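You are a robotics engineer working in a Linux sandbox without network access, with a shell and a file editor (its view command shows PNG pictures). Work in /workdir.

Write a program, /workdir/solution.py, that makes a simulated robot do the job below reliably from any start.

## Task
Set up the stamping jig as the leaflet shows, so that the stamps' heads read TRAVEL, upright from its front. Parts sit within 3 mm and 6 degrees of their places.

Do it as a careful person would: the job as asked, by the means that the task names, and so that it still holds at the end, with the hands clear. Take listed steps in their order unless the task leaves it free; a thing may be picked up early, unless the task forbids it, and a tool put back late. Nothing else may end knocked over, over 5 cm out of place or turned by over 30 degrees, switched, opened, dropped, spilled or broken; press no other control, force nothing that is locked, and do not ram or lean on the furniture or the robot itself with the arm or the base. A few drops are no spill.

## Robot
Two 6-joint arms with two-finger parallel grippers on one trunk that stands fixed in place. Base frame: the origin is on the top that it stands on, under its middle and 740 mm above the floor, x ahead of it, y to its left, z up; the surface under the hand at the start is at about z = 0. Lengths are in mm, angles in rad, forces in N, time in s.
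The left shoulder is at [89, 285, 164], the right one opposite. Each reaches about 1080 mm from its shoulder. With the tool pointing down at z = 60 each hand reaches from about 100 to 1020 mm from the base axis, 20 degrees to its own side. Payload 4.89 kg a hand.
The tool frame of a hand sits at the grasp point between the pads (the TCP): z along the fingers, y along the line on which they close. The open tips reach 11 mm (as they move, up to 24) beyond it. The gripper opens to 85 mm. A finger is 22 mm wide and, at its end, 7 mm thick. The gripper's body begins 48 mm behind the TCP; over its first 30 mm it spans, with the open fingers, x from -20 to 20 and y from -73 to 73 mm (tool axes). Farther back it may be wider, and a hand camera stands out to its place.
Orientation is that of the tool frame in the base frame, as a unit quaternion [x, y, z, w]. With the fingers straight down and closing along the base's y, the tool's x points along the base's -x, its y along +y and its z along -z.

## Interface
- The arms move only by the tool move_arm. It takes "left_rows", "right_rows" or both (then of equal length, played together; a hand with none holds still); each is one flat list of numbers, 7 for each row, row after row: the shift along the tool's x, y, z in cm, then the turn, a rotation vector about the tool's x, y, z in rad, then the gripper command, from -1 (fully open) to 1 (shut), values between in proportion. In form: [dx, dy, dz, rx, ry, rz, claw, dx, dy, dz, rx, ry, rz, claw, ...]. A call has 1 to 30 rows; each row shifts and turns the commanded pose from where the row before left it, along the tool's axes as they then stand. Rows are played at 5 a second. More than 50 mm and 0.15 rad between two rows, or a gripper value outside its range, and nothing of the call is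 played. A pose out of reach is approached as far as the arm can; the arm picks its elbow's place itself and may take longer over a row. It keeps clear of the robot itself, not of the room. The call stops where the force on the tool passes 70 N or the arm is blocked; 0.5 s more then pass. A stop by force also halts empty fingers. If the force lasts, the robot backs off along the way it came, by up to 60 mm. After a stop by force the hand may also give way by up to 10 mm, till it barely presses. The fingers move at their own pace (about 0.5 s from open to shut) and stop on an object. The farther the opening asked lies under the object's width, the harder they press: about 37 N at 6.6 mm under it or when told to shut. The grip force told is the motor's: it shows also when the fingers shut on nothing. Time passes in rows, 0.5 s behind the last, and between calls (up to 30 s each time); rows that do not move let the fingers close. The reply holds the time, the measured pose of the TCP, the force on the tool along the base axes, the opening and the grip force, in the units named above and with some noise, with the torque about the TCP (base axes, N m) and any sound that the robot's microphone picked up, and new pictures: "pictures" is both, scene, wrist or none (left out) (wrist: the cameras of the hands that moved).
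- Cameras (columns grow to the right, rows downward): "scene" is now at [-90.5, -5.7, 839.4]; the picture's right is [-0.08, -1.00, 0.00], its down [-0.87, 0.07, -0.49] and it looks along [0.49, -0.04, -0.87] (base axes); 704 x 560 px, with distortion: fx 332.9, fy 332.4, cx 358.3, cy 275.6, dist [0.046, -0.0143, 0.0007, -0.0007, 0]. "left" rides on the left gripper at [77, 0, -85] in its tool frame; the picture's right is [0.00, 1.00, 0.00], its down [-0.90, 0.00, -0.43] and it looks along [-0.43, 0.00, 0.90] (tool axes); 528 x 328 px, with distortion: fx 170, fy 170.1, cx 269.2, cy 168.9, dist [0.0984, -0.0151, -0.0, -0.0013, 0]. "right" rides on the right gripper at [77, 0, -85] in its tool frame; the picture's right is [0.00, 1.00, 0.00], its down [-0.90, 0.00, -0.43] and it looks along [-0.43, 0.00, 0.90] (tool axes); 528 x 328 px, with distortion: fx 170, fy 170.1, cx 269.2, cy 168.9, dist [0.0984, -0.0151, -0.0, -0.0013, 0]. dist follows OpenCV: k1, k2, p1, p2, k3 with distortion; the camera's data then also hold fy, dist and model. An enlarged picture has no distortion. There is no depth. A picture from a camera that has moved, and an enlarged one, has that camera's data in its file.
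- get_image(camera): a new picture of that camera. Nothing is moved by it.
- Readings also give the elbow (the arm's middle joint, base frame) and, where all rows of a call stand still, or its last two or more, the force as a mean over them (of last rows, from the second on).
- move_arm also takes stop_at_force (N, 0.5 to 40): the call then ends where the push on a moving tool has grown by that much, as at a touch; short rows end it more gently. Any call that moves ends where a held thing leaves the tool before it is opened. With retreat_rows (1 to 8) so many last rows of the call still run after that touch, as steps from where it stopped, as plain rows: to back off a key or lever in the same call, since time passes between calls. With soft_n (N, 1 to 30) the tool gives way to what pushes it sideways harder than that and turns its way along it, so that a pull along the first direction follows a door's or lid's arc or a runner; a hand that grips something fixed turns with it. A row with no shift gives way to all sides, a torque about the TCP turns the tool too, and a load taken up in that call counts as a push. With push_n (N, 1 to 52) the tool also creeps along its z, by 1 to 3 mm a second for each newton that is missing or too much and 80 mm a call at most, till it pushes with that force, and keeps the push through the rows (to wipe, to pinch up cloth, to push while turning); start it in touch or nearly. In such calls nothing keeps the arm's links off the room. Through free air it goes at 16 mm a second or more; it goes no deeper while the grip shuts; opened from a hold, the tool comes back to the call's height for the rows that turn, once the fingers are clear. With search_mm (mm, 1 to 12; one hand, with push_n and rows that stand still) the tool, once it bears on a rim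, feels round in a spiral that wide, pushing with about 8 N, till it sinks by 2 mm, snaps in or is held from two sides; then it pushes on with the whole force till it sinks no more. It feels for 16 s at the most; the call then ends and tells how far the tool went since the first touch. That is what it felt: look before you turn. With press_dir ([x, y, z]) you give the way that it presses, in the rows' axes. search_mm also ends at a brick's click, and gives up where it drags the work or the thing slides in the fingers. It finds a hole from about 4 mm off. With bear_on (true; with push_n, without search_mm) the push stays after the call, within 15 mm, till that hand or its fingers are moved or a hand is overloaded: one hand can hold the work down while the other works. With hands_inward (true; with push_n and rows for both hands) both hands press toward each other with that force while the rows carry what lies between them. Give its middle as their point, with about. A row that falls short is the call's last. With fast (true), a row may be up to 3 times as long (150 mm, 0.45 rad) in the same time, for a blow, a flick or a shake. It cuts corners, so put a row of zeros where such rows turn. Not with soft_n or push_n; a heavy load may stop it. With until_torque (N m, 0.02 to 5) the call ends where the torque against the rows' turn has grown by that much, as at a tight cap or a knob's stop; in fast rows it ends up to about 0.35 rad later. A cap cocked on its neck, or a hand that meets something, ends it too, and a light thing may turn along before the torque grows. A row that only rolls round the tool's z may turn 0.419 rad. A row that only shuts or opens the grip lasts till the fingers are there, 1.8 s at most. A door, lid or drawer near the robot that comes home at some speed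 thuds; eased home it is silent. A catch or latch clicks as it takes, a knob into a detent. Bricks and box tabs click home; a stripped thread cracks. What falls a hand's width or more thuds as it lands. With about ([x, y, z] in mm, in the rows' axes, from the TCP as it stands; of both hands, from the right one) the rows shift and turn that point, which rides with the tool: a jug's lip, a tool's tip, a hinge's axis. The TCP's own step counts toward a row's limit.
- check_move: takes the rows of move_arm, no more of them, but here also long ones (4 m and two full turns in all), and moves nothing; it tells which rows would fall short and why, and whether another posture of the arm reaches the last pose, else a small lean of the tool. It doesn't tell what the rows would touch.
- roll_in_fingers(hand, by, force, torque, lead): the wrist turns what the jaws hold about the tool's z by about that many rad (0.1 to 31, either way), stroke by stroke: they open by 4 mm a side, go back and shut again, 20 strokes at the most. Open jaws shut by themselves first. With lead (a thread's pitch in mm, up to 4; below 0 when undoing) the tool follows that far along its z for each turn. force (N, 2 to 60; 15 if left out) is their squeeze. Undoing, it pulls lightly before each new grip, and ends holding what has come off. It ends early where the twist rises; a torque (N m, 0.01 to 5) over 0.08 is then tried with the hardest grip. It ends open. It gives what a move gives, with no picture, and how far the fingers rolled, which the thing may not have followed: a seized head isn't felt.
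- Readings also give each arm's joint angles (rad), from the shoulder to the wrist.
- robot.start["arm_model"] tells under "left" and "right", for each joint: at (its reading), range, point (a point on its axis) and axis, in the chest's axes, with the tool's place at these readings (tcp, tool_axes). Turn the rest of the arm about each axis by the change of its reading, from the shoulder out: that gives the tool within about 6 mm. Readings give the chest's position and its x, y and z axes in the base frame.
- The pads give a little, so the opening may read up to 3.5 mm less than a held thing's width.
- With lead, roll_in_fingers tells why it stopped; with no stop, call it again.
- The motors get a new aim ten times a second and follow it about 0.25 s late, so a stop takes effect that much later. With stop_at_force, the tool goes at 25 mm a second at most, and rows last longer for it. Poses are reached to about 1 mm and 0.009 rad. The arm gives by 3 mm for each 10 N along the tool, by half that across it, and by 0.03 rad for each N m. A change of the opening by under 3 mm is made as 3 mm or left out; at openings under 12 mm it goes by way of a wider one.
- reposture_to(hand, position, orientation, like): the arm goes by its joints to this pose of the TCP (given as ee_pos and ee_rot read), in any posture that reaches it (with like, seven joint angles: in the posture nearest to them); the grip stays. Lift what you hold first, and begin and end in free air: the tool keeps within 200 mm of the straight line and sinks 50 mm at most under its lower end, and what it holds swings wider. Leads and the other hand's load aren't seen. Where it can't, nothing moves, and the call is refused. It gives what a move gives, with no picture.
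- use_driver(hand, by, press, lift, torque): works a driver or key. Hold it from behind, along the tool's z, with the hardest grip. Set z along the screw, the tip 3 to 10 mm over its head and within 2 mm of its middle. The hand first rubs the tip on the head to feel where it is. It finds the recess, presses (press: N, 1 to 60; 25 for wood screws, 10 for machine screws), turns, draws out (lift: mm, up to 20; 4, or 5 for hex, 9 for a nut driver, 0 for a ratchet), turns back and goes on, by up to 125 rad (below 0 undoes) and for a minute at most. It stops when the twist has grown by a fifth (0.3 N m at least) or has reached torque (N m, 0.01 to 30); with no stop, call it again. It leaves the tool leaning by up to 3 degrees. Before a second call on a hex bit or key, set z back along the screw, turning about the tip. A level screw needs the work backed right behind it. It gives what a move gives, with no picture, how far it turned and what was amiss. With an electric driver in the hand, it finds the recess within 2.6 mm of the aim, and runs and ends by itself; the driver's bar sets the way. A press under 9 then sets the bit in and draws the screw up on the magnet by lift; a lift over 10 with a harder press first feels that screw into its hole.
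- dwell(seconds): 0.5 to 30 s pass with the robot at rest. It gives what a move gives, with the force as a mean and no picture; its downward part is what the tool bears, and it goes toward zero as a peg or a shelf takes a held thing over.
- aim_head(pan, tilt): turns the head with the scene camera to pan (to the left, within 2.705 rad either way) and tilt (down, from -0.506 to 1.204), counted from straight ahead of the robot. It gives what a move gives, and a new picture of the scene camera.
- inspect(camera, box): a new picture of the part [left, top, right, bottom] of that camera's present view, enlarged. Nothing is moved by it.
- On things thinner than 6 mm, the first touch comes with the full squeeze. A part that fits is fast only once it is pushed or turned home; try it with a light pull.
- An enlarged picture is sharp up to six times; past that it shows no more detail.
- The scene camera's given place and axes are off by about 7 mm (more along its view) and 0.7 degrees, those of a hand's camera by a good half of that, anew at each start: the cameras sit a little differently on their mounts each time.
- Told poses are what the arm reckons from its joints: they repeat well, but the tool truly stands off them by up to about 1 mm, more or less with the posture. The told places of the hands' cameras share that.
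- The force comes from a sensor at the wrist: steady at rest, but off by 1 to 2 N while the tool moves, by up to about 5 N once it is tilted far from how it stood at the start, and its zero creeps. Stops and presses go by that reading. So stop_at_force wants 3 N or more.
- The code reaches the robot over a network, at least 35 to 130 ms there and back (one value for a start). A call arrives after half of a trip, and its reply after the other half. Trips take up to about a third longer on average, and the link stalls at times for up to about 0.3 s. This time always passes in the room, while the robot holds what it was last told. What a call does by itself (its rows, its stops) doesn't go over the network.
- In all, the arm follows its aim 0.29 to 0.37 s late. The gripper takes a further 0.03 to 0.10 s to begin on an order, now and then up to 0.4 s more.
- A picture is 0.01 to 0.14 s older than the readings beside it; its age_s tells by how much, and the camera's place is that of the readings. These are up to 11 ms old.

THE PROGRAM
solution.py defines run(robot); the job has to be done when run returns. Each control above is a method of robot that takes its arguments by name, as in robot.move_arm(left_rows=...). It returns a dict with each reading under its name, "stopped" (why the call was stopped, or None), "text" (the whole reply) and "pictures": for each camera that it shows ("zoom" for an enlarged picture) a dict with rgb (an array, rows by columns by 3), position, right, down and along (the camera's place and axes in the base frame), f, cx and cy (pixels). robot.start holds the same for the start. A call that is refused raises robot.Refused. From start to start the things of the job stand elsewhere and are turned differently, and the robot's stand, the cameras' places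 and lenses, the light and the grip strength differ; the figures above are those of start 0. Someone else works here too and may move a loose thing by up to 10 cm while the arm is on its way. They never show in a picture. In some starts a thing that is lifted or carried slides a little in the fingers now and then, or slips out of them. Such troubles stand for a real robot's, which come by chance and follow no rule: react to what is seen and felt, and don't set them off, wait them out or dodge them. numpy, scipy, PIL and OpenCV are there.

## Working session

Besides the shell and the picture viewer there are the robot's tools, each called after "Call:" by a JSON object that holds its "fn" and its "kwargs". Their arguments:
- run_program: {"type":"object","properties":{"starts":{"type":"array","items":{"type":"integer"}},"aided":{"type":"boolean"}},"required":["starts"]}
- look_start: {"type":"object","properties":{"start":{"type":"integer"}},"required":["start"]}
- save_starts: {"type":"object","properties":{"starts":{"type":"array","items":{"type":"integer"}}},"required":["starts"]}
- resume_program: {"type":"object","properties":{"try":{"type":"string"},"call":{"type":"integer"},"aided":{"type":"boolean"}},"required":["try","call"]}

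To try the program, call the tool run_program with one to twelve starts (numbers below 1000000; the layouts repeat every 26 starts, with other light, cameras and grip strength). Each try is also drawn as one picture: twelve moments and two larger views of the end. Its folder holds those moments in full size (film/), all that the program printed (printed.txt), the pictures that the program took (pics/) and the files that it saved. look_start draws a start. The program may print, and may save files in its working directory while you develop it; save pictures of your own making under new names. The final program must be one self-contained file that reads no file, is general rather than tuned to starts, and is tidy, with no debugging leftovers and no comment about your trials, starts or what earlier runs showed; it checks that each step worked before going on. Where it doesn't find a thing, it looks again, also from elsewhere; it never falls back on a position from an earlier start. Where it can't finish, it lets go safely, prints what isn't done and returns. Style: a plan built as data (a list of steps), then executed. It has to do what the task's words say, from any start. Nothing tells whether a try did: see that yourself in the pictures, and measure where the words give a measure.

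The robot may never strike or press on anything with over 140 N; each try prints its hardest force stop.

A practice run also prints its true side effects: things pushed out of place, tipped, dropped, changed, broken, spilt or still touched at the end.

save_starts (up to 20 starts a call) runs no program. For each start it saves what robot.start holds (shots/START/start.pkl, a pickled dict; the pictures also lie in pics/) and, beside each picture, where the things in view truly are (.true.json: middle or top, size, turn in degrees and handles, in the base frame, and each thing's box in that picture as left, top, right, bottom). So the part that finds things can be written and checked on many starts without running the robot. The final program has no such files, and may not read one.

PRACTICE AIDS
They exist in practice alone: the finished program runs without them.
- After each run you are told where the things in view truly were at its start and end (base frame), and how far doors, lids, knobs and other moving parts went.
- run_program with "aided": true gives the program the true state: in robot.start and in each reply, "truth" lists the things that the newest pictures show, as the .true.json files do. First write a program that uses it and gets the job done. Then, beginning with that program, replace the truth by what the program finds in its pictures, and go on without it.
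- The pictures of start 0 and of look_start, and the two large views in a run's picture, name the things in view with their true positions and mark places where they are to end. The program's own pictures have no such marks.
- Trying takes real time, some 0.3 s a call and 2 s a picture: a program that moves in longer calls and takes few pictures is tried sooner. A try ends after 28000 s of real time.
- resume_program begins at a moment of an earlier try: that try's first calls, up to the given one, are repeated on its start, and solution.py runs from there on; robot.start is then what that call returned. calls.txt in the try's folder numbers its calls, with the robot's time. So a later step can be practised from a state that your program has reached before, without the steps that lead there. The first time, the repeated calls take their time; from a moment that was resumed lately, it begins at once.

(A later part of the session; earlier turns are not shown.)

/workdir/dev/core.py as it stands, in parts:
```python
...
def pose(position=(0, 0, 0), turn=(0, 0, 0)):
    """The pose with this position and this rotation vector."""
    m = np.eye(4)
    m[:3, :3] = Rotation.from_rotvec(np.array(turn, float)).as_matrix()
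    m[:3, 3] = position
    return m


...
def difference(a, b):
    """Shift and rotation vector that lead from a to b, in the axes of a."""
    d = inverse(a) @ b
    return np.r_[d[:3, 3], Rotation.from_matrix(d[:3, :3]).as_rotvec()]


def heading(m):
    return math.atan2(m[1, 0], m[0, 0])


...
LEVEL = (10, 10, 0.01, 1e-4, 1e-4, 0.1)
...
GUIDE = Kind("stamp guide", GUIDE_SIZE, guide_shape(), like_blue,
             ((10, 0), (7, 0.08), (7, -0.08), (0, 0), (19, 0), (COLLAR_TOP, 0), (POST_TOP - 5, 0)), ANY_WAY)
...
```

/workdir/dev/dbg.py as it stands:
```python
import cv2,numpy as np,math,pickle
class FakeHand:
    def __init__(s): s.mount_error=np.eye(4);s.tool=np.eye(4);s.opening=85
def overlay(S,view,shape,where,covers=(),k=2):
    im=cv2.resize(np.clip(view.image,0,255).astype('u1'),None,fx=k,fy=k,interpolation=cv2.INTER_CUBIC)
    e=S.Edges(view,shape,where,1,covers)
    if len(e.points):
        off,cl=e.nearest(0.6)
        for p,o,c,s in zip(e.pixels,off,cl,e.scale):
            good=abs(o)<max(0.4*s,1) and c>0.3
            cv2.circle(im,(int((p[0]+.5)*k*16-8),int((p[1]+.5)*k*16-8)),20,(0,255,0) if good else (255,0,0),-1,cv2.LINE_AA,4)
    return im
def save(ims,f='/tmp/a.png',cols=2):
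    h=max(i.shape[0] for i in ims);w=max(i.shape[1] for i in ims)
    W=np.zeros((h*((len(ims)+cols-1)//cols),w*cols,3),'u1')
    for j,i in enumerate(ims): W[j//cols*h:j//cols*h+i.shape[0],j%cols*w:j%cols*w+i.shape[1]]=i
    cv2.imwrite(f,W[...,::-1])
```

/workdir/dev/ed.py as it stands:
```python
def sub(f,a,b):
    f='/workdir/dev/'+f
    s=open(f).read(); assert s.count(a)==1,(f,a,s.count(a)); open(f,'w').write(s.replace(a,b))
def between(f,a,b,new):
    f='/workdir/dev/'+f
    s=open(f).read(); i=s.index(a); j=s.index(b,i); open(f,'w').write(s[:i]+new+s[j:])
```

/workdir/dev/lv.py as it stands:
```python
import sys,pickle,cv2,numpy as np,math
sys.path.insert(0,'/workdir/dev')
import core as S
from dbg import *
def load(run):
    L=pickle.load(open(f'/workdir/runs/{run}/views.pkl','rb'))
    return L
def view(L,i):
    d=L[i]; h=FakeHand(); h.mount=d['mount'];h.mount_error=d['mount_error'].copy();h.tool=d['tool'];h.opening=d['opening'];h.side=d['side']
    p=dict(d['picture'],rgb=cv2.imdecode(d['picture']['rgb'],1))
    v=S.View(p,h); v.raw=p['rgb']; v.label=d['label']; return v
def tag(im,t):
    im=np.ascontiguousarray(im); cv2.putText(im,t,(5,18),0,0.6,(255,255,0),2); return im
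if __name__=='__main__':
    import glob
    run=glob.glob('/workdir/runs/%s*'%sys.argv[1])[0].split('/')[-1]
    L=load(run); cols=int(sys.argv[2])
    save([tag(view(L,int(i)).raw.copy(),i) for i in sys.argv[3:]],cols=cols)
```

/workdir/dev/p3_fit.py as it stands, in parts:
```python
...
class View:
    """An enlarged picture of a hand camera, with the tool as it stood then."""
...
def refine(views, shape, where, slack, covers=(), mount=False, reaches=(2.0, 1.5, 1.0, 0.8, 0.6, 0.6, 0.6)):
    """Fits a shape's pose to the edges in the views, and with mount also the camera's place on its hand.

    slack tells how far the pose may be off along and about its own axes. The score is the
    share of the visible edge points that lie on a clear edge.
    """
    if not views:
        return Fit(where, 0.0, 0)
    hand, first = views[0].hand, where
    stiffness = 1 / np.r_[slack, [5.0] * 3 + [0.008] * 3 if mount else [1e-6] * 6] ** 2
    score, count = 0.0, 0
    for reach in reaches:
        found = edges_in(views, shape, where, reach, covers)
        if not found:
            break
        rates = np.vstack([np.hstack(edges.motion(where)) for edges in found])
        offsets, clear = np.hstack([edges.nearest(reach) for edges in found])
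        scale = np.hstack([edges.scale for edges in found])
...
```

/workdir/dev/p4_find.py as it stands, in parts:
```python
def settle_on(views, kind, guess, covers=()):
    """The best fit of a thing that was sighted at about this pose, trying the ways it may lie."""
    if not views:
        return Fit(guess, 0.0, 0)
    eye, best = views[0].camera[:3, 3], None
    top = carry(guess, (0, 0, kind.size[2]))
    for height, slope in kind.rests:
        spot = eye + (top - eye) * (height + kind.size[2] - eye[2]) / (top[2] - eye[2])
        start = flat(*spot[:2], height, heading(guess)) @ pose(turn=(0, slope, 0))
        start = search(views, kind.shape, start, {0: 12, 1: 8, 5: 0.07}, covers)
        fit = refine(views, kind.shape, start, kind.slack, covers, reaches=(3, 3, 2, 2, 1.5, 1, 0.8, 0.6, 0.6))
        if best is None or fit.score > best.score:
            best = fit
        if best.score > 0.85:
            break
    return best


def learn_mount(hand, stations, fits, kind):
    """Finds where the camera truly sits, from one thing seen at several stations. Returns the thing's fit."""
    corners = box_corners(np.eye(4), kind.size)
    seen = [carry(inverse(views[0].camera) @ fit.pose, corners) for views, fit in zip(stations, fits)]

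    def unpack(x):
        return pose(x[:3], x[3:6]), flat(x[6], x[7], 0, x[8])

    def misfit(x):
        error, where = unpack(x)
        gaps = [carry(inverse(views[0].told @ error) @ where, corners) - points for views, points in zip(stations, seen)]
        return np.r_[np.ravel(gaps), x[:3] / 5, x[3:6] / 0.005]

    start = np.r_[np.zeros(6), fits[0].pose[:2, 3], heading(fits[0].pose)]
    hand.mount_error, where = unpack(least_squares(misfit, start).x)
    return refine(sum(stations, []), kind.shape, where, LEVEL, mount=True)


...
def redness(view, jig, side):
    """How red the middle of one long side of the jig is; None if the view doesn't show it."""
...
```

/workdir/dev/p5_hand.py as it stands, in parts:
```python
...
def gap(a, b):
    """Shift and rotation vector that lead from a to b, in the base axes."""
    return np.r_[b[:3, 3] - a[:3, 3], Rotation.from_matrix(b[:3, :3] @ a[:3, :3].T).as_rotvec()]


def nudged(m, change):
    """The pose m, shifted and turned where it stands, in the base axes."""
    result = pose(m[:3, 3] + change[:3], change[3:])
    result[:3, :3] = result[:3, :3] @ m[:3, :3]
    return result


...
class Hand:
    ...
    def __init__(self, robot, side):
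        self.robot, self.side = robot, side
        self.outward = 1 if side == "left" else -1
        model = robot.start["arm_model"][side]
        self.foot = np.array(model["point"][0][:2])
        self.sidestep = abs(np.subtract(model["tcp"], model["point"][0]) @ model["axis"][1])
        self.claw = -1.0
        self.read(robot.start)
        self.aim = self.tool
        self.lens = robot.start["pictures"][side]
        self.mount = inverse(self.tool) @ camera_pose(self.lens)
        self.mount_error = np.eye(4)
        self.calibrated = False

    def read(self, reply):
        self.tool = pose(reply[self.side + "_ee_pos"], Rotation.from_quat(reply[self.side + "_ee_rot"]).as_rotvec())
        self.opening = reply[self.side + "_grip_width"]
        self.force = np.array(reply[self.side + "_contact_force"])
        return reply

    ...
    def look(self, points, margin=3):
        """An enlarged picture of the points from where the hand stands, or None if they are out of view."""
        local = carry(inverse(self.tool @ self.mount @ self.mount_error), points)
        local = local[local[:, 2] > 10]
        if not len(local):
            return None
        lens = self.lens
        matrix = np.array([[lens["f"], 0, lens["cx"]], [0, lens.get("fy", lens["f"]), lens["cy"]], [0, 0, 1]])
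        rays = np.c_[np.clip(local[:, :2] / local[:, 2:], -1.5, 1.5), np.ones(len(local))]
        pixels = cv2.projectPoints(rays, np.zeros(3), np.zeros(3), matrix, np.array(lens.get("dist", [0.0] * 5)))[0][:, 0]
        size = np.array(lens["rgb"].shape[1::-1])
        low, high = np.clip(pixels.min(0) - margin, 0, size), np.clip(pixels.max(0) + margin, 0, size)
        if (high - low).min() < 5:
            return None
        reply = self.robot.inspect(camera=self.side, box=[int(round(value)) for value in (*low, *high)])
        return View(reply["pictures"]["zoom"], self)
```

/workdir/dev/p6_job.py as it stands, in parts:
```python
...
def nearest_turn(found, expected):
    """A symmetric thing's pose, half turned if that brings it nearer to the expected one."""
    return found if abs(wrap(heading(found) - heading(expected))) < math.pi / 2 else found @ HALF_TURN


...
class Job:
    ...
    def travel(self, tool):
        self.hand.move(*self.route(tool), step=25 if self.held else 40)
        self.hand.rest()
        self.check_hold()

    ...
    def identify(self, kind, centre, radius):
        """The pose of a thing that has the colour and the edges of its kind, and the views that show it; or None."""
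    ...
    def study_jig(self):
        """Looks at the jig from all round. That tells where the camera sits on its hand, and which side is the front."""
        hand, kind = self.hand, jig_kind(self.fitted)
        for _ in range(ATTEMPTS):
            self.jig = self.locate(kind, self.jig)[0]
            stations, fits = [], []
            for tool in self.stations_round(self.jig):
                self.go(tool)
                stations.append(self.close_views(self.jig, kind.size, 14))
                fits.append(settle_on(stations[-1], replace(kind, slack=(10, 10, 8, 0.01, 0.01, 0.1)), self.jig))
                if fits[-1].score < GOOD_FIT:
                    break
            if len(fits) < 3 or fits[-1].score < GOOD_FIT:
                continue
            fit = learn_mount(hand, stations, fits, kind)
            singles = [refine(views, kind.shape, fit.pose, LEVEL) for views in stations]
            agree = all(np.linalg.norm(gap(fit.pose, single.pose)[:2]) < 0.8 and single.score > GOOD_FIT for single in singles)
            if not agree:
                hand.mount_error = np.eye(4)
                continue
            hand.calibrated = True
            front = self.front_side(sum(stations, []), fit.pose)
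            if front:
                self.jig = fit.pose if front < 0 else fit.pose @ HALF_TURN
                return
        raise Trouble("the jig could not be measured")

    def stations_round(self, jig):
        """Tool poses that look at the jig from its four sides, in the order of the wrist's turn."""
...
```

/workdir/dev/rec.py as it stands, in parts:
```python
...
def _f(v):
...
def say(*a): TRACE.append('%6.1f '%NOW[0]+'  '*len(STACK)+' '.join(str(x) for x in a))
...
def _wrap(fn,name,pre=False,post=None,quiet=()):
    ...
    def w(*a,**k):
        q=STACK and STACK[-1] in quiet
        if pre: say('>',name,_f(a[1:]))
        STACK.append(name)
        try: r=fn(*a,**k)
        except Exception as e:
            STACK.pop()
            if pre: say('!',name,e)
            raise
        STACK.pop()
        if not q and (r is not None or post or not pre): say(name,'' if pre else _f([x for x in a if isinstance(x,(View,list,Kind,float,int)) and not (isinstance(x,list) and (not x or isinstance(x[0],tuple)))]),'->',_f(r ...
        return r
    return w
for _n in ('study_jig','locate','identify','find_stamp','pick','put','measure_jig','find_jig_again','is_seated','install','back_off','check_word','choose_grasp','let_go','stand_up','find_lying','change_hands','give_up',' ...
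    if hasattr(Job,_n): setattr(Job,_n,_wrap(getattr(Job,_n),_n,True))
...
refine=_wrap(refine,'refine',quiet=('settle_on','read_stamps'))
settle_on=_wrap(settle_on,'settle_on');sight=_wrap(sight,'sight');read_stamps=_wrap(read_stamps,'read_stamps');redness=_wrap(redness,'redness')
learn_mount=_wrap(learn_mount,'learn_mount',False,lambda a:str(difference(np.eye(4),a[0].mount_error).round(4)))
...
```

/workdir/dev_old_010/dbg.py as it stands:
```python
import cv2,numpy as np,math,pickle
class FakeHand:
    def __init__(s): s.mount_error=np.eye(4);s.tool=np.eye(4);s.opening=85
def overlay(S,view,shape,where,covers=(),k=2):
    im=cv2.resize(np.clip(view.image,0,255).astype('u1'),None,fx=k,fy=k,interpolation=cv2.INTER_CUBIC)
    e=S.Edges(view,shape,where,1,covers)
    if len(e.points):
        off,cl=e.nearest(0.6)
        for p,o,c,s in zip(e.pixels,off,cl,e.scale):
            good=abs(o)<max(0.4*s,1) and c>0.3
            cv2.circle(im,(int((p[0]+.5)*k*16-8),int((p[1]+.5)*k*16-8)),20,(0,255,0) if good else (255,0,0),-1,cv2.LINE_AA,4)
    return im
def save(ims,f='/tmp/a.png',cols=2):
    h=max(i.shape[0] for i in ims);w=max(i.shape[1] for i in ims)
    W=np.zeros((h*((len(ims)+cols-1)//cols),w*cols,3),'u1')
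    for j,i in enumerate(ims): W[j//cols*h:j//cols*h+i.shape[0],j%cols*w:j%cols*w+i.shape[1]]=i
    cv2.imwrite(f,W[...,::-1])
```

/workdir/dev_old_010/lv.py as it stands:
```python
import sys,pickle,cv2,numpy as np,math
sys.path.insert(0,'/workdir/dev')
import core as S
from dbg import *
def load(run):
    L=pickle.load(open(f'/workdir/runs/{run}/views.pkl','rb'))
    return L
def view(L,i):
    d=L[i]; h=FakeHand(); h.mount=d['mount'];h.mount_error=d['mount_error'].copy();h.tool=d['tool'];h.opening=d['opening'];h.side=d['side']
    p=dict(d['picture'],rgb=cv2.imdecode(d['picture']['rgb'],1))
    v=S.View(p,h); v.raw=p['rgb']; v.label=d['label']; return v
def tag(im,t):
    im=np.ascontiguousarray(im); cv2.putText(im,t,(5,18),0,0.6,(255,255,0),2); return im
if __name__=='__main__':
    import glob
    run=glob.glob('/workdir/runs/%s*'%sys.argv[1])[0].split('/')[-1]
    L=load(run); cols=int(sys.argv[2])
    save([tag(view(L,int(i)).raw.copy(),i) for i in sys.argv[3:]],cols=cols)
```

Call:
{"fn": "run_program", "kwargs": {"starts": [0,3]}}

```text
start 0: the program ran to its end; ended at 226 s after 259 calls; force stops 0; side effects: sj guide is still touched; picture: runs/012_start0/film.png
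truly, at the start (base frame, mm): stamping jig middle [241.0, -8.0, 31.0], turned 140.0 degrees; long brass tag middle [225.0, -240.0, 20.0], turned -101.0 degrees; stamp guide middle [297.0, -254.0, 20.0], turned -101.0 degrees; letter e stamp middle [230.0, 257.0, 39.0], turned -90.0 degrees; letter a stamp middle [230.0, 181.0, 39.0], turned 0.0 degrees; letter l stamp middle [290.0, 257.0, 39.0], turned -90.0 degrees; letter r stamp middle [290.0, 219.0, 39.0], turned -180.0 degrees; letter v stamp middle [290.0, 181.0, 39.0], turned -90.0 degrees; letter t stamp middle [290.0, 143.0, 39.0], turned -90.0 degrees; stamping jig leaflet middle [484.0, -27.0, 133.0], turned -91.0 degrees; copper wire spool middle [575.0, 575.0, 24.0], turned 90.0 degrees; brass wire spool middle [560.0, 660.0, 24.0], turned 90.0 degrees; letter k stamp middle [230.0, 219.0, 39.0], turned -90.0 degrees; stamp rack middle [260.0, 200.0, 14.0], turned -90.0 degrees; duster middle [218.0, 499.0, 23.0], its own corners [[254.0, 523.0, 1.0], [197.0, 582.0, 1.0], [240.0, 588.0, 28.0], [169.0, 419.0, 1.0]], 18% lying open; jig parts board middle [262.0, -247.0, 10.0], turned -101.0 degrees
truly, at the end (base frame, mm): stamping jig middle [241.0, -8.0, 31.0], turned 140.0 degrees; long brass tag middle [241.0, -7.0, 26.0], turned -40.0 degrees; stamp guide middle [239.0, -6.0, 122.0], turned -40.0 degrees; letter e stamp middle [230.0, 257.0, 39.0], turned -90.0 degrees; letter a stamp middle [230.0, 181.0, 39.0], turned 0.0 degrees; letter l stamp middle [290.0, 257.0, 39.0], turned -90.0 degrees; letter r stamp middle [290.0, 219.0, 39.0], turned -180.0 degrees; letter v stamp middle [290.0, 181.0, 39.0], turned -90.0 degrees; letter t stamp middle [290.0, 143.0, 39.0], turned -90.0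 degrees; letter f stamp middle [230.0, 143.0, 39.0], turned -90.0 degrees; stamp rack middle [260.0, 200.0, 14.0], turned -90.0 degrees; stamping jig leaflet middle [484.0, -27.0, 133.0], turned -91.0 degrees; letter k stamp middle [230.0, 219.0, 39.0], turned -90.0 degrees; jig parts board middle [262.0, -247.0, 10.0], turned -101.0 degrees
Trying again: the brass tag came to 5 mm over its seat.
Trying again: the stamp guide came to 27 mm over its seat.
Trying again: the stamp guide came to 27 mm over its seat.
Trying again: the stamp guide came to 27 mm over its seat.
Trying again: the stamp guide came to 29 mm over its seat.
Trying again: the stamp guide came to 26 mm over its seat.
Trying again: the stamp guide came to 28 mm over its seat.
Stopped: the stamp guide came to 28 mm over its seat.
Not done: put the stamp guide in place; put the stamp T in place; put the stamp R in place; put the stamp A in place; put the stamp V in place; put the stamp E in place; put the stamp L in place; check that the heads read TRAVEL; take the hands clear.

start 3: the program ran to its end; ended at 95 s after 112 calls; force stops 0; side effects: none; picture: runs/012_start3/film.png
truly, at the start (base frame, mm): stamping jig middle [310.0, -20.0, 31.0], turned -90.0 degrees; long brass tag middle [273.0, -271.0, 20.0], turned -88.0 degrees; stamp guide middle [362.0, -240.0, 20.0], turned 124.0 degrees; letter e stamp middle [280.0, 257.0, 39.0], turned -90.0 degrees; letter a stamp middle [280.0, 181.0, 39.0], turned 0.0 degrees; letter l stamp middle [340.0, 257.0, 39.0], turned -90.0 degrees; letter r stamp middle [340.0, 219.0, 39.0], turned -180.0 degrees; letter v stamp middle [340.0, 181.0, 39.0], turned -90.0 degrees; letter t stamp middle [340.0, 143.0, 39.0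], turned -90.0 degrees; stamping jig leaflet middle [570.0, -19.0, 133.0], turned -89.0 degrees; copper wire spool middle [625.0, 575.0, 24.0], turned 90.0 degrees; jig parts board middle [311.0, -269.0, 10.0], turned -88.0 degrees; brass wire spool middle [610.0, 660.0, 24.0], turned 90.0 degrees; stamping block middle [600.0, -520.0, 15.0], turned -82.0 degrees; letter k stamp middle [280.0, 219.0, 39.0], turned -90.0 degrees; stamp rack middle [310.0, 200.0, 14.0], turned -90.0 degrees
truly, at the end (base frame, mm): stamping jig middle [310.0, -20.0, 31.0], turned -90.0 degrees; long brass tag middle [273.0, -271.0, 20.0], turned -88.0 degrees; stamp guide middle [362.0, -240.0, 20.0], turned 124.0 degrees; letter e stamp middle [280.0, 257.0, 39.0], turned -90.0 degrees; letter a stamp middle [280.0, 181.0, 39.0], turned 0.0 degrees; letter l stamp middle [340.0, 257.0, 39.0], turned -90.0 degrees; letter r stamp middle [340.0, 219.0, 39.0], turned -180.0 degrees; letter v stamp middle [340.0, 181.0, 39.0], turned -90.0 degrees; letter t stamp middle [340.0, 143.0, 39.0], turned -90.0 degrees; letter f stamp middle [280.0, 143.0, 39.0], turned -90.0 degrees; stamping jig leaflet middle [570.0, -19.0, 133.0], turned -89.0 degrees; stamp rack middle [310.0, 200.0, 14.0], turned -90.0 degrees; jig parts board middle [311.0, -269.0, 10.0], turned -88.0 degrees; letter k stamp middle [280.0, 219.0, 39.0], turned -90.0 degrees
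Stopped: the jig could not be measured.
Not done: find the jig and its front; put the brass tag in place; put the stamp guide in place; put the stamp T in place; put the stamp R in place; put the stamp A in place; put the stamp V in place; put the stamp E in place; put the stamp L in place; check that the heads read TRAVEL; take the hands clear.
```

```bash
cd /workdir && grep -v redness runs/012_start0/trace.txt | cut -c1-230 | head -110; echo; grep -v redness runs/012_start3/trace.txt | cut -c1-230 | head -40
```

```text
   3.2 set_opening (56.00) -> None 56.0
   6.4 set_opening (56.00) -> None 56.4
  15.4 > study_jig ()
  15.4   > locate (jig, None)
  18.3     > identify (jig, (290, 0), 230)
  18.3       sight (v0, jig, 290) -> ([241.0 -10.5 0.0 | 141.0 0.0 0.0], [168.4 51.0 0.0 | 138.0 0.0 0.0]) 
  18.3       settle_on ((v1, v2), jig) -> Fit[239.7 -10.6 -2.7 | 139.6 -0.0 0.5] s=0.97 n=474 
  18.3     identify  -> ([239.7 -10.6 -2.7 | 139.6 -0.0 0.5], (v1, v2)) 
  22.6     > identify (jig, [239.74313049 -10.56561365], 130)
  22.6       sight (v3, jig, 190) -> ([240.9 -11.5 0.0 | 141.0 0.0 0.0], [397.2 82.4 0.0 | 90.0 0.0 0.0]) 
  22.6       settle_on ((v4, v5), jig) -> Fit[239.2 -9.7 -2.3 | 139.6 -0.6 -0.2] s=0.94 n=355 
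  22.6     identify  -> ([239.2 -9.7 -2.3 | 139.6 -0.6 -0.2], (v4, v5)) 
  22.6   locate  -> ([239.2 -9.7 -2.3 | 139.6 -0.6 -0.2], (v4, v5)) 
  27.9   settle_on ((v6, v7), jig) -> Fit[237.8 -7.5 -3.5 | 139.9 0.1 -0.3] s=0.96 n=416 
  32.5   settle_on ((v8, v9), jig) -> Fit[238.6 -9.8 -3.2 | 139.6 -0.1 0.2] s=0.94 n=381 
  37.5   settle_on ((v10, v11), jig) -> Fit[242.1 -8.7 -2.6 | 139.6 -0.0 0.1] s=0.98 n=358 
  42.5   settle_on ((v12, v13), jig) -> Fit[240.4 -5.3 -3.3 | 139.6 -0.2 -0.1] s=0.88 n=374 
  42.5     refine ((v6, v7, v8, v9, v10, v11, v12, v13)) -> Fit[240.0 -7.6 -0.0 | 139.6 -0.0 -0.0] s=0.93 n=1522 
  42.5   learn_mount (((v6, v7), (v8, v9), (v10, v11), (v12, v13)), (Fit[237.8 -7.5 -3.5 | 139.9 0.1 -0.3] s=0.96 n=416, Fit[238.6 -9.8 -3.2 | 139.6 -0.1 0.2] s=0.94 n=381, Fit[242.1 -8.7 -2.6 | 139.6 -0.0 0.1] s=0.98 n=358, Fit[2
  42.5   refine ((v6, v7)) -> Fit[240.1 -7.6 -0.0 | 139.7 -0.0 -0.0] s=0.96 n=412 
  42.5   refine ((v8, v9)) -> Fit[240.0 -7.7 -0.0 | 139.6 -0.0 -0.0] s=0.94 n=381 
  42.5   refine ((v10, v11)) -> Fit[240.2 -7.7 0.0 | 139.5 -0.0 -0.0] s=0.94 n=356 
  42.5   refine ((v12, v13)) -> Fit[239.8 -7.5 0.0 | 139.6 -0.0 -0.0] s=0.87 n=374 
  42.5 > install (brass tag)
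  42.5   > pick (brass tag)
  42.5     > locate (brass tag, None)
  49.2       > identify (brass tag, (290, -240), 230)
  49.2         sight (v14, brass tag, 290) -> ([225.9 -238.6 19.0 | 78.0 0.0 0.0]) 
  49.2         settle_on ((v15, v16), brass tag) -> Fit[223.3 -238.3 18.4 | 78.6 -0.6 -0.3] s=1.00 n=302 
  49.2       identify  -> ([223.3 -238.3 18.4 | 78.6 -0.6 -0.3], (v15, v16)) 
  54.5       > identify (brass tag, [ 223.32212325 -238.34144138], 130)
  54.5         sight (v17, brass tag, 190) -> ([224.2 -241.6 19.0 | 78.0 0.0 0.0]) 
  54.5         settle_on ((v18, v19), brass tag) -> Fit[223.5 -239.3 18.6 | 78.6 0.0 -1.6] s=0.96 n=228 
  54.5       identify  -> ([223.5 -239.3 18.6 | 78.6 0.0 -1.6], (v18, v19)) 
  54.5     locate  -> ([223.5 -239.3 18.6 | 78.6 0.0 -1.6], (v18, v19)) 
  54.5     > choose_grasp (brass tag, [223.5 -239.3 18.6 | 78.6 0.0 -1.6])
  54.5     choose_grasp  -> (0, 0) 
  58.1     refine ((v18, v19, v20, v21)) -> Fit[223.8 -239.0 18.3 | 78.6 -0.5 -0.5] s=0.89 n=439 
  58.1     refine ((v20, v21)) -> Fit[223.9 -238.9 18.3 | 78.6 -0.5 -0.5] s=0.95 n=213 
  59.6     set_opening (31.00) -> None 31.2
  63.6     line_up () -> None [-0.2  0.1 -0.7  4.4  1.  -1.7]
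  66.1     sink (16.50, 2.00, 6) -> False [224.4 -239.1 38.9 | 78.7 0.2 -0.1] F=[ 0.1  0.2 -0.3]
  67.4     set_opening (0) -> None 19.9
  68.5   > put (brass tag)
  74.0       refine ((v22, v23)) -> Fit[216.2 -35.1 78.1 | 139.4 -0.2 0.1] s=1.00 n=137 
  74.0     measure_grip () -> 1.45 [-1.2 0.5 -20.4 | -0.2 -0.4 0.0]
  74.0     > measure_jig ()
  74.0       refine ((v24, v25)) -> Fit[240.5 -7.7 0.0 | 139.7 -0.0 -0.0] s=0.94 n=216 
  74.0     measure_jig  -> True 
  78.1     line_up () -> None [ 0.1 -0.1 -0.6  3.4 -3.6  3.6]
  78.1       refine ((v26, v27)) -> Fit[239.3 -5.8 36.0 | 139.4 0.2 0.1] s=0.98 n=143 
  78.1     measure_grip () -> 0.78 [-1.2 0.5 -20.0 | -0.2 -0.0 0.0]
  84.4     line_up () -> None [ 0.4 -0.2 -0.6 -0.4  3.8  3.8]
  84.4       refine ((v28, v29)) -> Fit[239.0 -5.9 35.9 | 139.4 0.0 -0.3] s=0.99 n=143 
  84.4     measure_grip () -> 0.31 [-1.2 0.5 -19.9 | -0.2 0.1 0.0]
  87.1       STOPPED stopped in row 9 (right hand): the force on the tool changed by as much as was asked; the commanded pose now lies on the row's line, as far along as the tool got [239.1, -6.8, 49.8] [-0.3, 0.0, 1.2] 19.9
  87.1     sink (8.74, 1.00, 7) -> True [239.1 -6.8 49.8 | 139.6 0.2 -0.2] F=[-0.3  0.   1.2]
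  87.1   ! put the brass tag came to 5 mm over its seat
  87.1   > back_off ()
  90.5   > put (brass tag)
  93.5       refine ((v30, v31)) -> Fit[216.2 -33.8 76.8 | 139.9 -0.7 0.1] s=0.99 n=141 
  93.5     measure_grip () -> 0.89 [-1.2 0.4 -20.4 | -0.2 -0.2 0.1]
  93.5     > measure_jig ()
  93.5       refine ((v32, v33)) -> Fit[240.3 -7.9 0.0 | 139.7 -0.0 -0.0] s=0.96 n=213 
  93.5     measure_jig  -> True 
  97.7     line_up () -> None [-0.6  0.1 -0.  -1.1 -2.1 -4.1]
  97.7       refine ((v34, v35)) -> Fit[239.6 -6.2 35.5 | 139.9 -0.0 -0.0] s=0.99 n=143 
  97.7     measure_grip () -> 0.64 [-1.2 0.5 -20.0 | -0.2 -0.0 0.1]
 100.5     sink (8.39, 1.00, 7) -> False [240.5 -7.2 47.7 | 140.1 0.1 -0.0] F=[ 2.8 -1.6  0.3]
 100.5     sink (-0.31, 2.00, 9) -> False [240.5 -7.2 47.7 | 140.1 0.1 -0.0] F=[ 2.8 -1.6  0.3]
 102.3       STOPPED stopped in row 6 (right hand): the force on the tool changed by as much as was asked; the commanded pose now lies on the row's line, as far along as the tool got [240.4, -7.3, 45.0] [0.6, -0.1, 0.2] 19.9
 102.3     sink (8.69, 1.00, 6) -> True [240.4 -7.3 45.0 | 140.1 0.3 0.0] F=[ 0.6 -0.1  0.2]
 102.3     > let_go ()
 103.7       set_opening (29.90) -> None 29.6
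 107.5       set_opening (56.00) -> None 56.8
 107.5   > is_seated (brass tag)
 107.5     refine ((v36, v37)) -> Fit[240.3 -7.4 26.5 | 139.9 0.1 -0.0] s=0.95 n=256 
 107.5   is_seated  -> True 
 107.5 > install (stamp guide)
 107.5   > pick (stamp guide)
 107.5     > locate (stamp guide, None)
 114.1       > identify (stamp guide, (290, -240), 230)
 114.1         sight (v38, stamp guide, 290) -> ([294.5 -254.8 10.0 | 78.0 0.0 0.0]) 
 114.1         settle_on ((v39, v40), stamp guide) -> Fit[296.0 -252.8 9.9 | 78.6 -0.0 -0.8] s=0.94 n=401 
 114.1       identify  -> ([296.0 -252.8 9.9 | 78.6 -0.0 -0.8], (v39, v40)) 
 119.4       > identify (stamp guide, [ 296.00109279 -252.83576327], 130)
 119.4         sight (v41, stamp guide, 190) -> ([297.5 -253.1 10.0 | 78.0 0.0 0.0]) 
 119.4         settle_on ((v42, v43), stamp guide) -> Fit[298.7 -253.9 9.9 | 78.7 -0.6 -7.7] s=0.95 n=352 
 119.4       identify  -> ([298.7 -253.9 9.9 | 78.7 -0.6 -7.7], (v42, v43)) 
 119.4     locate  -> ([298.7 -253.9 9.9 | 78.7 -0.6 -7.7], (v42, v43)) 
 119.4     > choose_grasp (stamp guide, [298.7 -253.9 9.9 | 78.7 -0.6 -7.7])
 119.4     choose_grasp  -> (0, 0) 
 122.9     refine ((v42, v43, v44, v45)) -> Fit[298.8 -253.9 10.2 | 78.6 -0.3 -7.9] s=0.84 n=662 
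 122.9     refine ((v44, v45)) -> Fit[298.9 -253.9 10.2 | 78.7 -0.3 -7.9] s=0.83 n=310 
 124.5     set_opening (39.00) -> None 39.5
 128.5     line_up () -> None [ 0.3 -0.3 -0.4  2.9  0.4  4.7]
 130.6     sink (25.00, 4.00, 6) -> False [294.4 -252.7 37.7 | 78.4 -0.2 -8.0] F=[0.9 0.  0.7]
 131.9     set_opening (0) -> None 27.9
 133.0   > put (stamp guide)
 138.2       refine ((v46, v47)) -> Fit[217.0 -34.5 78.9 | 139.6 0.0 -0.2] s=0.89 n=262 
 138.2     measure_grip () -> 2.95 [-1.7 0.5 -25.9 | -0.1 0.3 -0.1]
 138.2     > measure_jig ()
 138.2       refine ((v48, v49)) -> Fit[240.3 -7.7 0.0 | 139.7 -0.0 -0.0] s=0.87 n=94 
 138.2     measure_jig  -> True 
 142.0     line_up () -> None [-0.3 -0.4 -0.4 -0.  -5.3  1. ]
 142.0       refine ((v50, v51)) -> Fit[239.8 -5.8 66.6 | 139.7 -0.2 0.1] s=0.87 n=262 
 142.0     measure_grip () -> 0.72 [-2.0 0.5 -25.6 | -0.1 0.5 -0.1]
 144.2     line_up () -> None [-0.7 -0.1  0.1  2.4 -2.4  0.5]
 144.2       refine ((v52, v53)) -> Fit[239.5 -5.8 65.8 | 139.7 -0.2 0.1] s=0.85 n=262 
 144.2     measure_grip () -> 0.13 [-1.9 0.6 -25.7 | -0.0 0.4 -0.1]

   3.7 set_opening (56.00) -> None 56.0
   7.4 set_opening (56.00) -> None 56.3
  16.6 > study_jig ()
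  16.6   > locate (jig, None)
  20.2     > identify (jig, (290, 0), 230)
  20.2       sight (v0, jig, 290) -> ([296.0 -21.0 0.0 | 90.0 0.0 0.0], [485.0 -3.0 0.0 | 90.0 0.0 0.0], [468.5 92.9 0.0 | 105.0 0.0 0.0]) 
  20.2       settle_on ((v1, v2), jig) -> Fit[297.2 -21.0 1.9 | 90.1 0.5 0.7] s=0.98 n=407 
  20.2     identify  -> ([297.2 -21.0 1.9 | 90.1 0.5 0.7], (v1, v2)) 
  25.7     > identify (jig, [297.21968431 -21.01444285], 130)
  25.7       sight (v3, jig, 190) -> ([310.7 -30.0 0.0 | 90.0 0.0 0.0], [462.2 -12.0 0.0 | 90.0 0.0 0.0]) 
  25.7       settle_on ((v4, v5), jig) -> Fit[310.4 -31.1 3.1 | 90.1 0.6 -0.3] s=0.97 n=335 
  25.7     identify  -> ([310.4 -31.1 3.1 | 90.1 0.6 -0.3], (v4, v5)) 
  25.7   locate  -> ([310.4 -31.1 3.1 | 90.1 0.6 -0.3], (v4, v5)) 
  31.2   settle_on ((v6, v7), jig) -> Fit[306.7 -18.7 1.7 | 90.1 -0.0 -0.0] s=0.27 n=356 
  31.2   > locate (jig, [310.4 -31.1 3.1 | 90.1 0.6 -0.3])
  36.3     > identify (jig, [310.41734592 -31.14595707], 130)
  36.3       sight (v8, jig, 190) -> ([310.4 -29.6 0.0 | 90.0 0.0 0.0], [475.4 -20.6 0.0 | 90.0 0.0 0.0], [311.9 -124.1 0.0 | 90.0 0.0 0.0]) 
  36.3       settle_on ((v9, v10), jig) -> Fit[310.7 -31.4 3.2 | 90.1 0.7 -0.2] s=0.97 n=349 
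  36.3     identify  -> ([310.7 -31.4 3.2 | 90.1 0.7 -0.2], (v9, v10)) 
  36.3   locate  -> ([310.7 -31.4 3.2 | 90.1 0.7 -0.2], (v9, v10)) 
  41.8   settle_on ((v11, v12), jig) -> Fit[306.6 -18.7 1.9 | 90.1 -0.0 -0.0] s=0.26 n=354 
  41.8   > locate (jig, [310.7 -31.4 3.2 | 90.1 0.7 -0.2])
  46.8     > identify (jig, [310.65185902 -31.37788307], 130)
  46.8       sight (v13, jig, 190) -> ([310.7 -29.9 0.0 | 90.0 0.0 0.0], [475.7 -20.9 0.0 | 90.0 0.0 0.0], [314.0 -124.3 0.0 | 93.0 0.0 0.0]) 
  46.8       settle_on ((v14, v15), jig) -> Fit[310.6 -31.5 3.1 | 90.1 0.7 -0.2] s=0.99 n=348 
  46.8     identify  -> ([310.6 -31.5 3.1 | 90.1 0.7 -0.2], (v14, v15)) 
  46.8   locate  -> ([310.6 -31.5 3.1 | 90.1 0.7 -0.2], (v14, v15)) 
  52.4   settle_on ((v16, v17), jig) -> Fit[306.6 -18.5 1.8 | 90.1 0.0 -0.0] s=0.26 n=357 
  52.4   > locate (jig, [310.6 -31.5 3.1 | 90.1 0.7 -0.2])
  57.5     > identify (jig, [310.56074589 -31.50786299], 130)
  57.5       sight (v18, jig, 190) -> ([310.6 -30.0 0.0 | 90.0 0.0 0.0], [475.6 -19.5 0.0 | 90.0 0.0 0.0], [313.9 -124.5 0.0 | 93.0 0.0 0.0]) 
  57.5       settle_on ((v19, v20), jig) -> Fit[310.7 -31.2 3.1 | 90.1 0.7 -0.3] s=0.98 n=348 
  57.5     identify  -> ([310.7 -31.2 3.1 | 90.1 0.7 -0.3], (v19, v20)) 
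  57.5   locate  -> ([310.7 -31.2 3.1 | 90.1 0.7 -0.3], (v19, v20)) 
  63.1   settle_on ((v21, v22), jig) -> Fit[306.5 -18.7 1.8 | 90.1 0.0 0.0] s=0.27 n=357 
  63.1   > locate (jig, [310.7 -31.2 3.1 | 90.1 0.7 -0.3])
  68.0     > identify (jig, [310.6869816 -31.2166176], 130)
  68.0       sight (v23, jig, 190) -> ([310.7 -29.7 0.0 | 90.0 0.0 0.0], [475.7 -20.7 0.0 | 90.0 0.0 0.0], [312.2 -124.2 0.0 | 90.0 0.0 0.0]) 
  68.0       settle_on ((v24, v25), jig) -> Fit[310.8 -31.1 2.8 | 90.2 0.5 -0.3] s=0.89 n=349 
  68.0     identify  -> ([310.8 -31.1 2.8 | 90.2 0.5 -0.3], (v24, v25)) 
```

```bash
cd /workdir/dev && cat > v8.py <<'E'
from lv import *
np.set_printoptions(suppress=True,linewidth=150)
for run,ids in (('012_start0',(0,3,6,8,10,12,22,26,28,50)),('010_start2',(0,28,30,42,46,60)),('012_start3',(0,3,6))):
    L=load(run)
    print(run,L[0]['mount'].round(4)[:3].tolist(),S.difference(np.eye(4),L[-1]['mount_error']).round(4))
    for i in ids:
        v=view(L,i); print(i,(S.difference(L[i]['tool'],v.tool)*[1,1,1,1e3,1e3,1e3]).round(2))
E
python3 v8.py; grep learn_mount ../runs/012_start0/trace.txt | sed 's/.*->//'; head -30 ../runs/012_start0/calls.txt | cut -c1-150 | tail -5
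```

```text
012_start0 [[0.0011, -0.9031, -0.4294, 77.6012], [1.0, 0.0006, 0.0016, 0.5448], [-0.0012, -0.4294, 0.9031, -84.1]] [ 0.9075 -0.4488 -3.0255 -0.0048  0.0052  0.0024]
0 [-0.19 -0.27  0.28 -0.75 -1.58  0.45]
3 [ 0.35 -0.8   0.11  0.29 -0.41 -0.22]
6 [-0.51 -1.35  0.07  3.    0.4   0.74]
8 [ 0.12 -0.94  0.28 -1.01 -0.9  -0.01]
10 [-0.84  0.52  0.05 -0.61 -2.52 -1.11]
12 [-2.2  -0.53  0.01  1.58 -3.28  0.78]
22 [-1.82 -0.68 -0.34  3.26 -2.38  0.85]
26 [-1.99 -0.72 -0.07  3.27 -2.7   1.18]
28 [-1.92 -0.4  -0.2   2.2  -4.3   0.59]
50 [-1.73 -0.7   0.03  1.99 -2.57  0.05]
010_start2 [[0.0011, -0.9031, -0.4294, 77.2], [1.0, 0.0008, 0.001, -0.2], [-0.0006, -0.4294, 0.9031, -84.4]] [-0.3177  0.1712 -2.6628 -0.0069 -0.0007  0.0008]
0 [ 0.28 -0.04  0.49  1.91  0.57  0.61]
28 [-1.36  0.11  0.2   1.49 -0.65 -1.88]
30 [-0.54  1.05 -0.05 -0.48 -1.11 -0.  ]
42 [-0.55  0.93  0.03 -1.44  0.07 -0.06]
46 [-0.37  1.08  0.43 -0.58 -0.89 -0.1 ]
60 [-0.41  0.85  0.22 -0.65 -0.45 -0.06]
012_start3 [[-0.0007, -0.9029, -0.4299, 79.4], [1.0, -0.0005, -0.0004, 0.2], [0.0001, -0.4299, 0.9029, -82.9]] [0. 0. 0. 0. 0. 0.]
0 [ 0.15  0.4  -0.05  0.17 -0.58  1.23]
3 [-0.88  0.68  0.01 -0.14 -1.6  -0.2 ]
6 [-0.74 -0.61 -0.03 -1.02  0.35 -0.76]
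 Fit[240.0 -7.6 -0.0 | 139.6 -0.0 -0.0] s=0.93 n=1522 [ 9.0750e-01 -4.4880e-01 -3.0255e+00 -4.8000e-03  5.2000e-03  2.4000e-03]
26 28.0 s inspect
27 28.1 s inspect
28 28.3 s check_move
29 31.4 s move_arm
30 32.5 s dwell
```

```bash
cd /workdir/dev && cat > v9.py <<'E'
from lv import *
from scipy.spatial.transform import Rotation as R
def P(x,y,z,yaw,p=0,r=0):
    m=np.eye(4);m[:3,:3]=R.from_euler('ZYX',[yaw,p,r],degrees=True).as_matrix();m[:3,3]=x,y,z;return m
if __name__=='__main__':
    L=load('012_start0')
    ims=[]
    for w in (P(298.7,-253.9,9.9,78.7,-0.6,-7.7),P(296,-252.8,9.9,78.6)):
        vs=[view(L,i) for i in (42,43)]
        f=S.refine(vs,S.GUIDE.shape,w,S.ANY_WAY,reaches=(1,.6,.6)); print(f.score,f.pose[:3,3],R.from_matrix(f.pose[:3,:3]).as_euler('ZYX',True))
        for v in vs: ims.append(overlay(S,v,S.GUIDE.shape,f.pose,k=3)[:,450:1150])
    save(ims,cols=4)
E
python3 v9.py
```

```text
0.8863636363636364 [ 297.63163526 -253.77579545    9.95276266] [78.6310644  -0.37207719 -4.75067236]
0.9743589743589743 [ 296.26844237 -253.5861417    10.06577878] [78.60442104 -0.14243239 -0.80427045]
```

View /tmp/a.png

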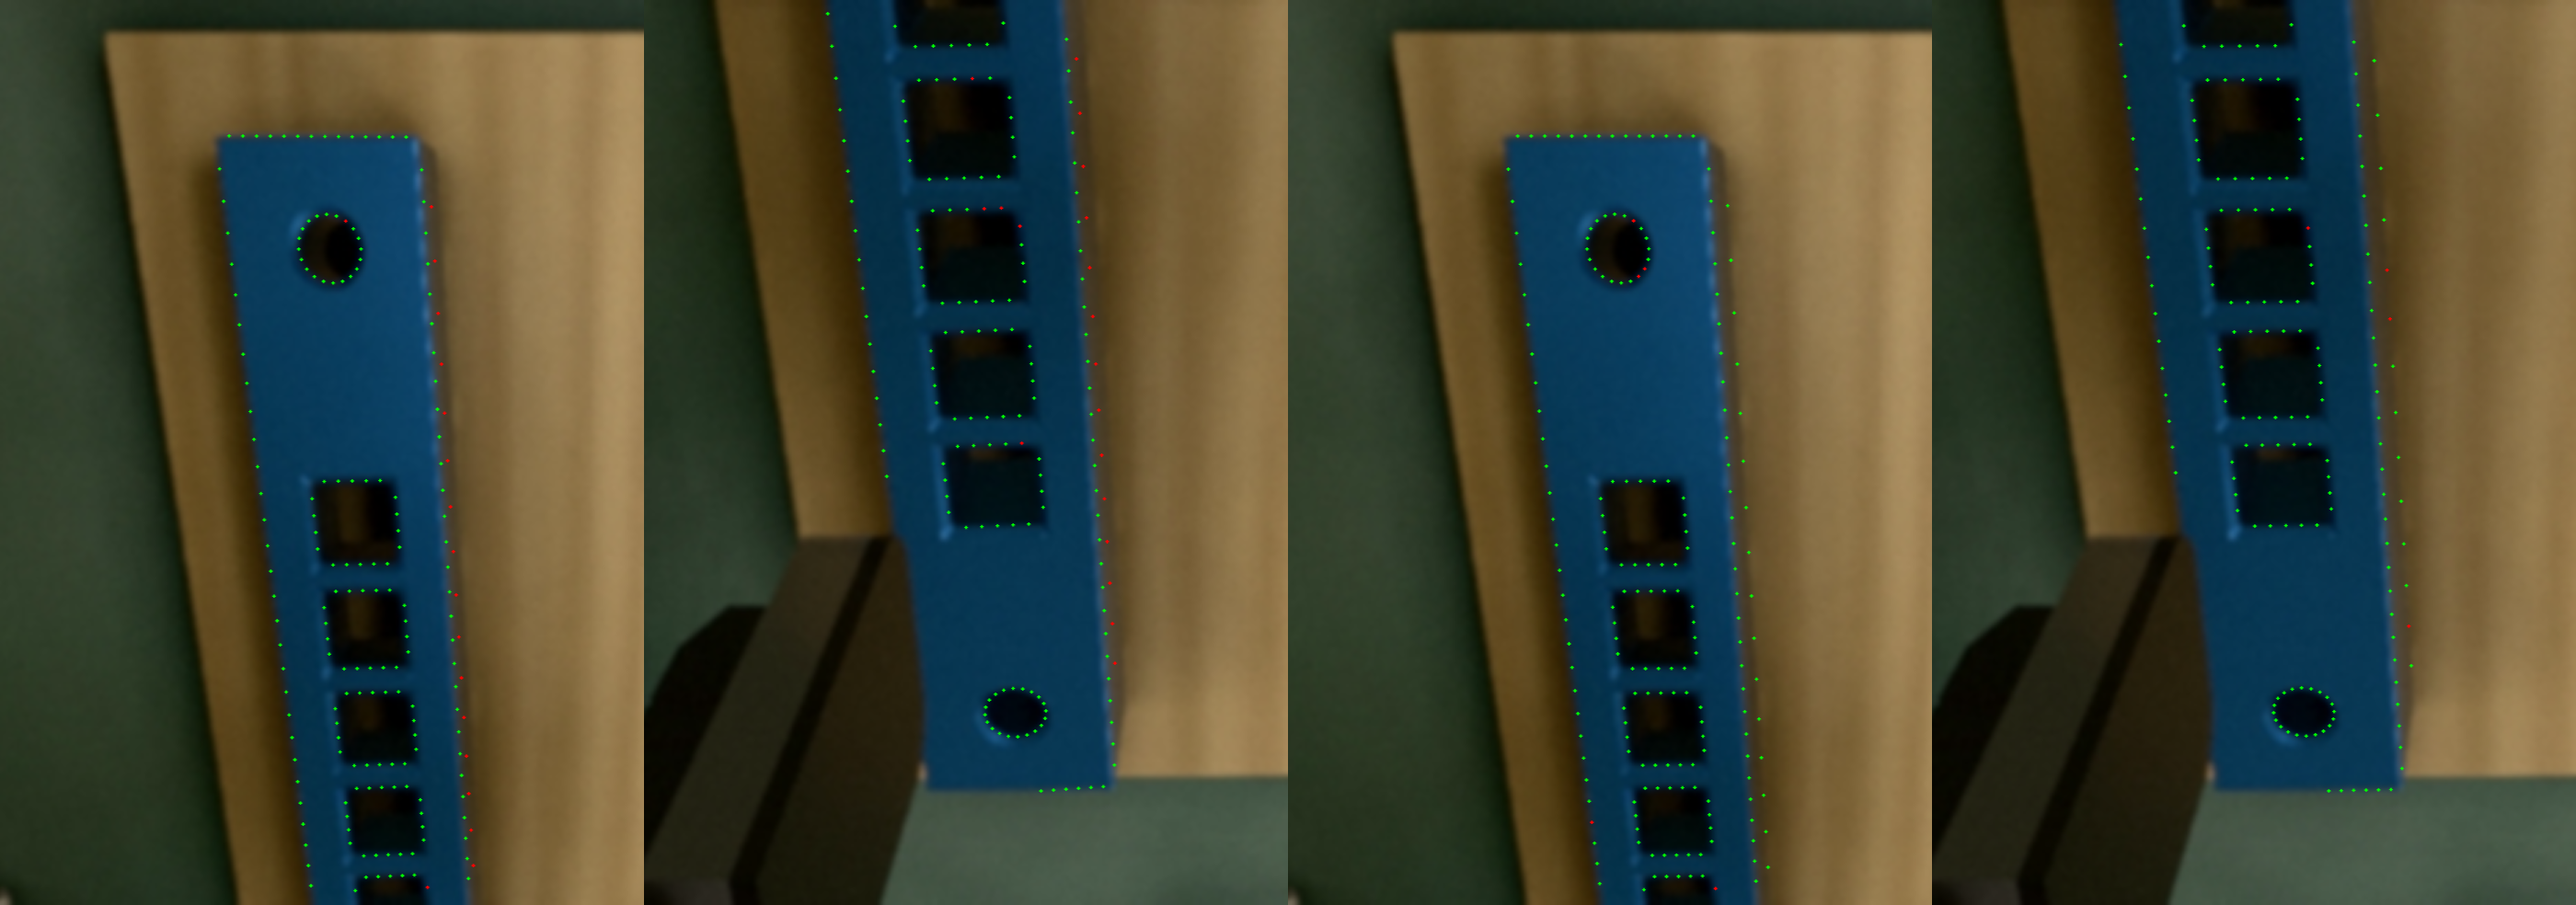

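```bash
cd /workdir/dev && python3 - <<'E'
from ed import *
sub('p4_find.py','''        fit = refine(views, kind.shape, start, kind.slack, covers, reaches=(3, 3, 2, 2, 1.5, 1, 0.8, 0.6, 0.6))
''','''        unrolled = (*kind.slack[:3], 1e-4, *kind.slack[4:])
        start = refine(views, kind.shape, start, unrolled, covers, reaches=(3, 3, 2, 2, 1.5, 1)).pose
        fit = refine(views, kind.shape, start, kind.slack, covers, reaches=(1.2, 1, 0.8, 0.6, 0.6))
''')
sub('p4_find.py','x[:3] / 5, x[3:6] / 0.005]','x[:3] / 8, x[3:6] / 0.01]')
sub('p3_fit.py','[5.0] * 3 + [0.008] * 3','[8.0] * 3 + [0.012] * 3')
sub('p5_hand.py','''        self.claw = -1.0
        self.read''','''        self.claw = -1.0
        self.offset = np.zeros(6)   # from the tool's told pose to the one that goes with its camera's told pose
        self.read''')
sub('p5_hand.py','''        self.tool = pose(reply[self.side + "_ee_pos"], Rotation.from_quat(reply[self.side + "_ee_rot"]).as_rotvec())
''','''        told = pose(reply[self.side + "_ee_pos"], Rotation.from_quat(reply[self.side + "_ee_rot"]).as_rotvec())
        self.tool = nudged(told, self.offset)
''')
sub('p5_hand.py','''        return View(reply["pictures"]["zoom"], self)''','''        view = View(reply["pictures"]["zoom"], self)
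        change = gap(self.tool, view.tool)
        self.offset, self.tool, self.aim = self.offset + change, view.tool, nudged(self.aim, change)
        return view''')
between('p6_job.py','''            stations, fits = [], []
''','''            agree =''','''            stations, poses = [], []
            for tool in self.stations_round(self.jig):
                self.travel(tool)
                found = self.identify(kind, self.jig[:2, 3], 130)
                if found:
                    poses.append(nearest_turn(found[0], self.jig))
                    stations.append(found[1])
            if len(stations) < 3:
                continue
            fit = learn_mount(hand, stations, poses, kind)
            singles = [refine(views, kind.shape, fit.pose, LEVEL) for views in stations]
''')
sub('p4_find.py','def learn_mount(hand, stations, fits, kind):','def learn_mount(hand, stations, poses, kind):')
sub('p4_find.py','@ fit.pose, corners) for views, fit in zip(stations, fits)]','@ where, corners) for views, where in zip(stations, poses)]')
sub('p4_find.py','fits[0].pose[:2, 3], heading(fits[0].pose)]','poses[0][:2, 3], heading(poses[0])]')
sub('rec.py',"say(name,'' if pre else _f([x for x in a if isinstance(x,(View,list,Kind,float,int)) and not (isinstance(x,list) and (not x or isinstance(x[0],tuple)))])","say(name,'' if pre or name=='learn_mount' else _f([x for x in a if isinstance(x,(View,list,Kind,float,int)) and not (isinstance(x,list) and (not x or isinstance(x[0],tuple)))])")
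sub('rec.py',"'study_jig','locate','identify',","'study_jig','locate',")
sub('rec.py',";redness=_wrap(redness,'redness')","\nJob.front_side=staticmethod(_wrap(Job.front_side,'front_side',False,lambda a:_f([[r for r in (redness(v,a[1],s) for v in a[0]) if r is not None] for s in (-1,1)])))")
E
cd .. && ./build.sh dev && cd dev && cat > v10.py <<'E'
from v9 import *
L=load('012_start0')
for ids,k,w in (((42,43),S.GUIDE,P(297.5,-253.1,10,78)),((39,40),S.GUIDE,P(294.5,-254.8,10,78)),((18,19),S.TAG,P(224.2,-241.6,19,78))):
    f=S.settle_on([view(L,i) for i in ids],k,w); print(f.score,f.pose[:3,3],R.from_matrix(f.pose[:3,:3]).as_euler('ZYX',True))
E
python3 v10.py
```

```text
0.98005698005698 [ 296.26980395 -253.58127505   10.0585378 ] [78.60825218 -0.14738208 -0.81140267]
0.9226932668329177 [ 295.99702667 -252.83005896    9.91567203] [ 7.85479075e+01  7.96715404e-03 -7.55635054e-01]
0.9736842105263158 [ 223.52653693 -239.2847854    18.65121857] [78.55853917  0.08796646 -1.63272931]
```

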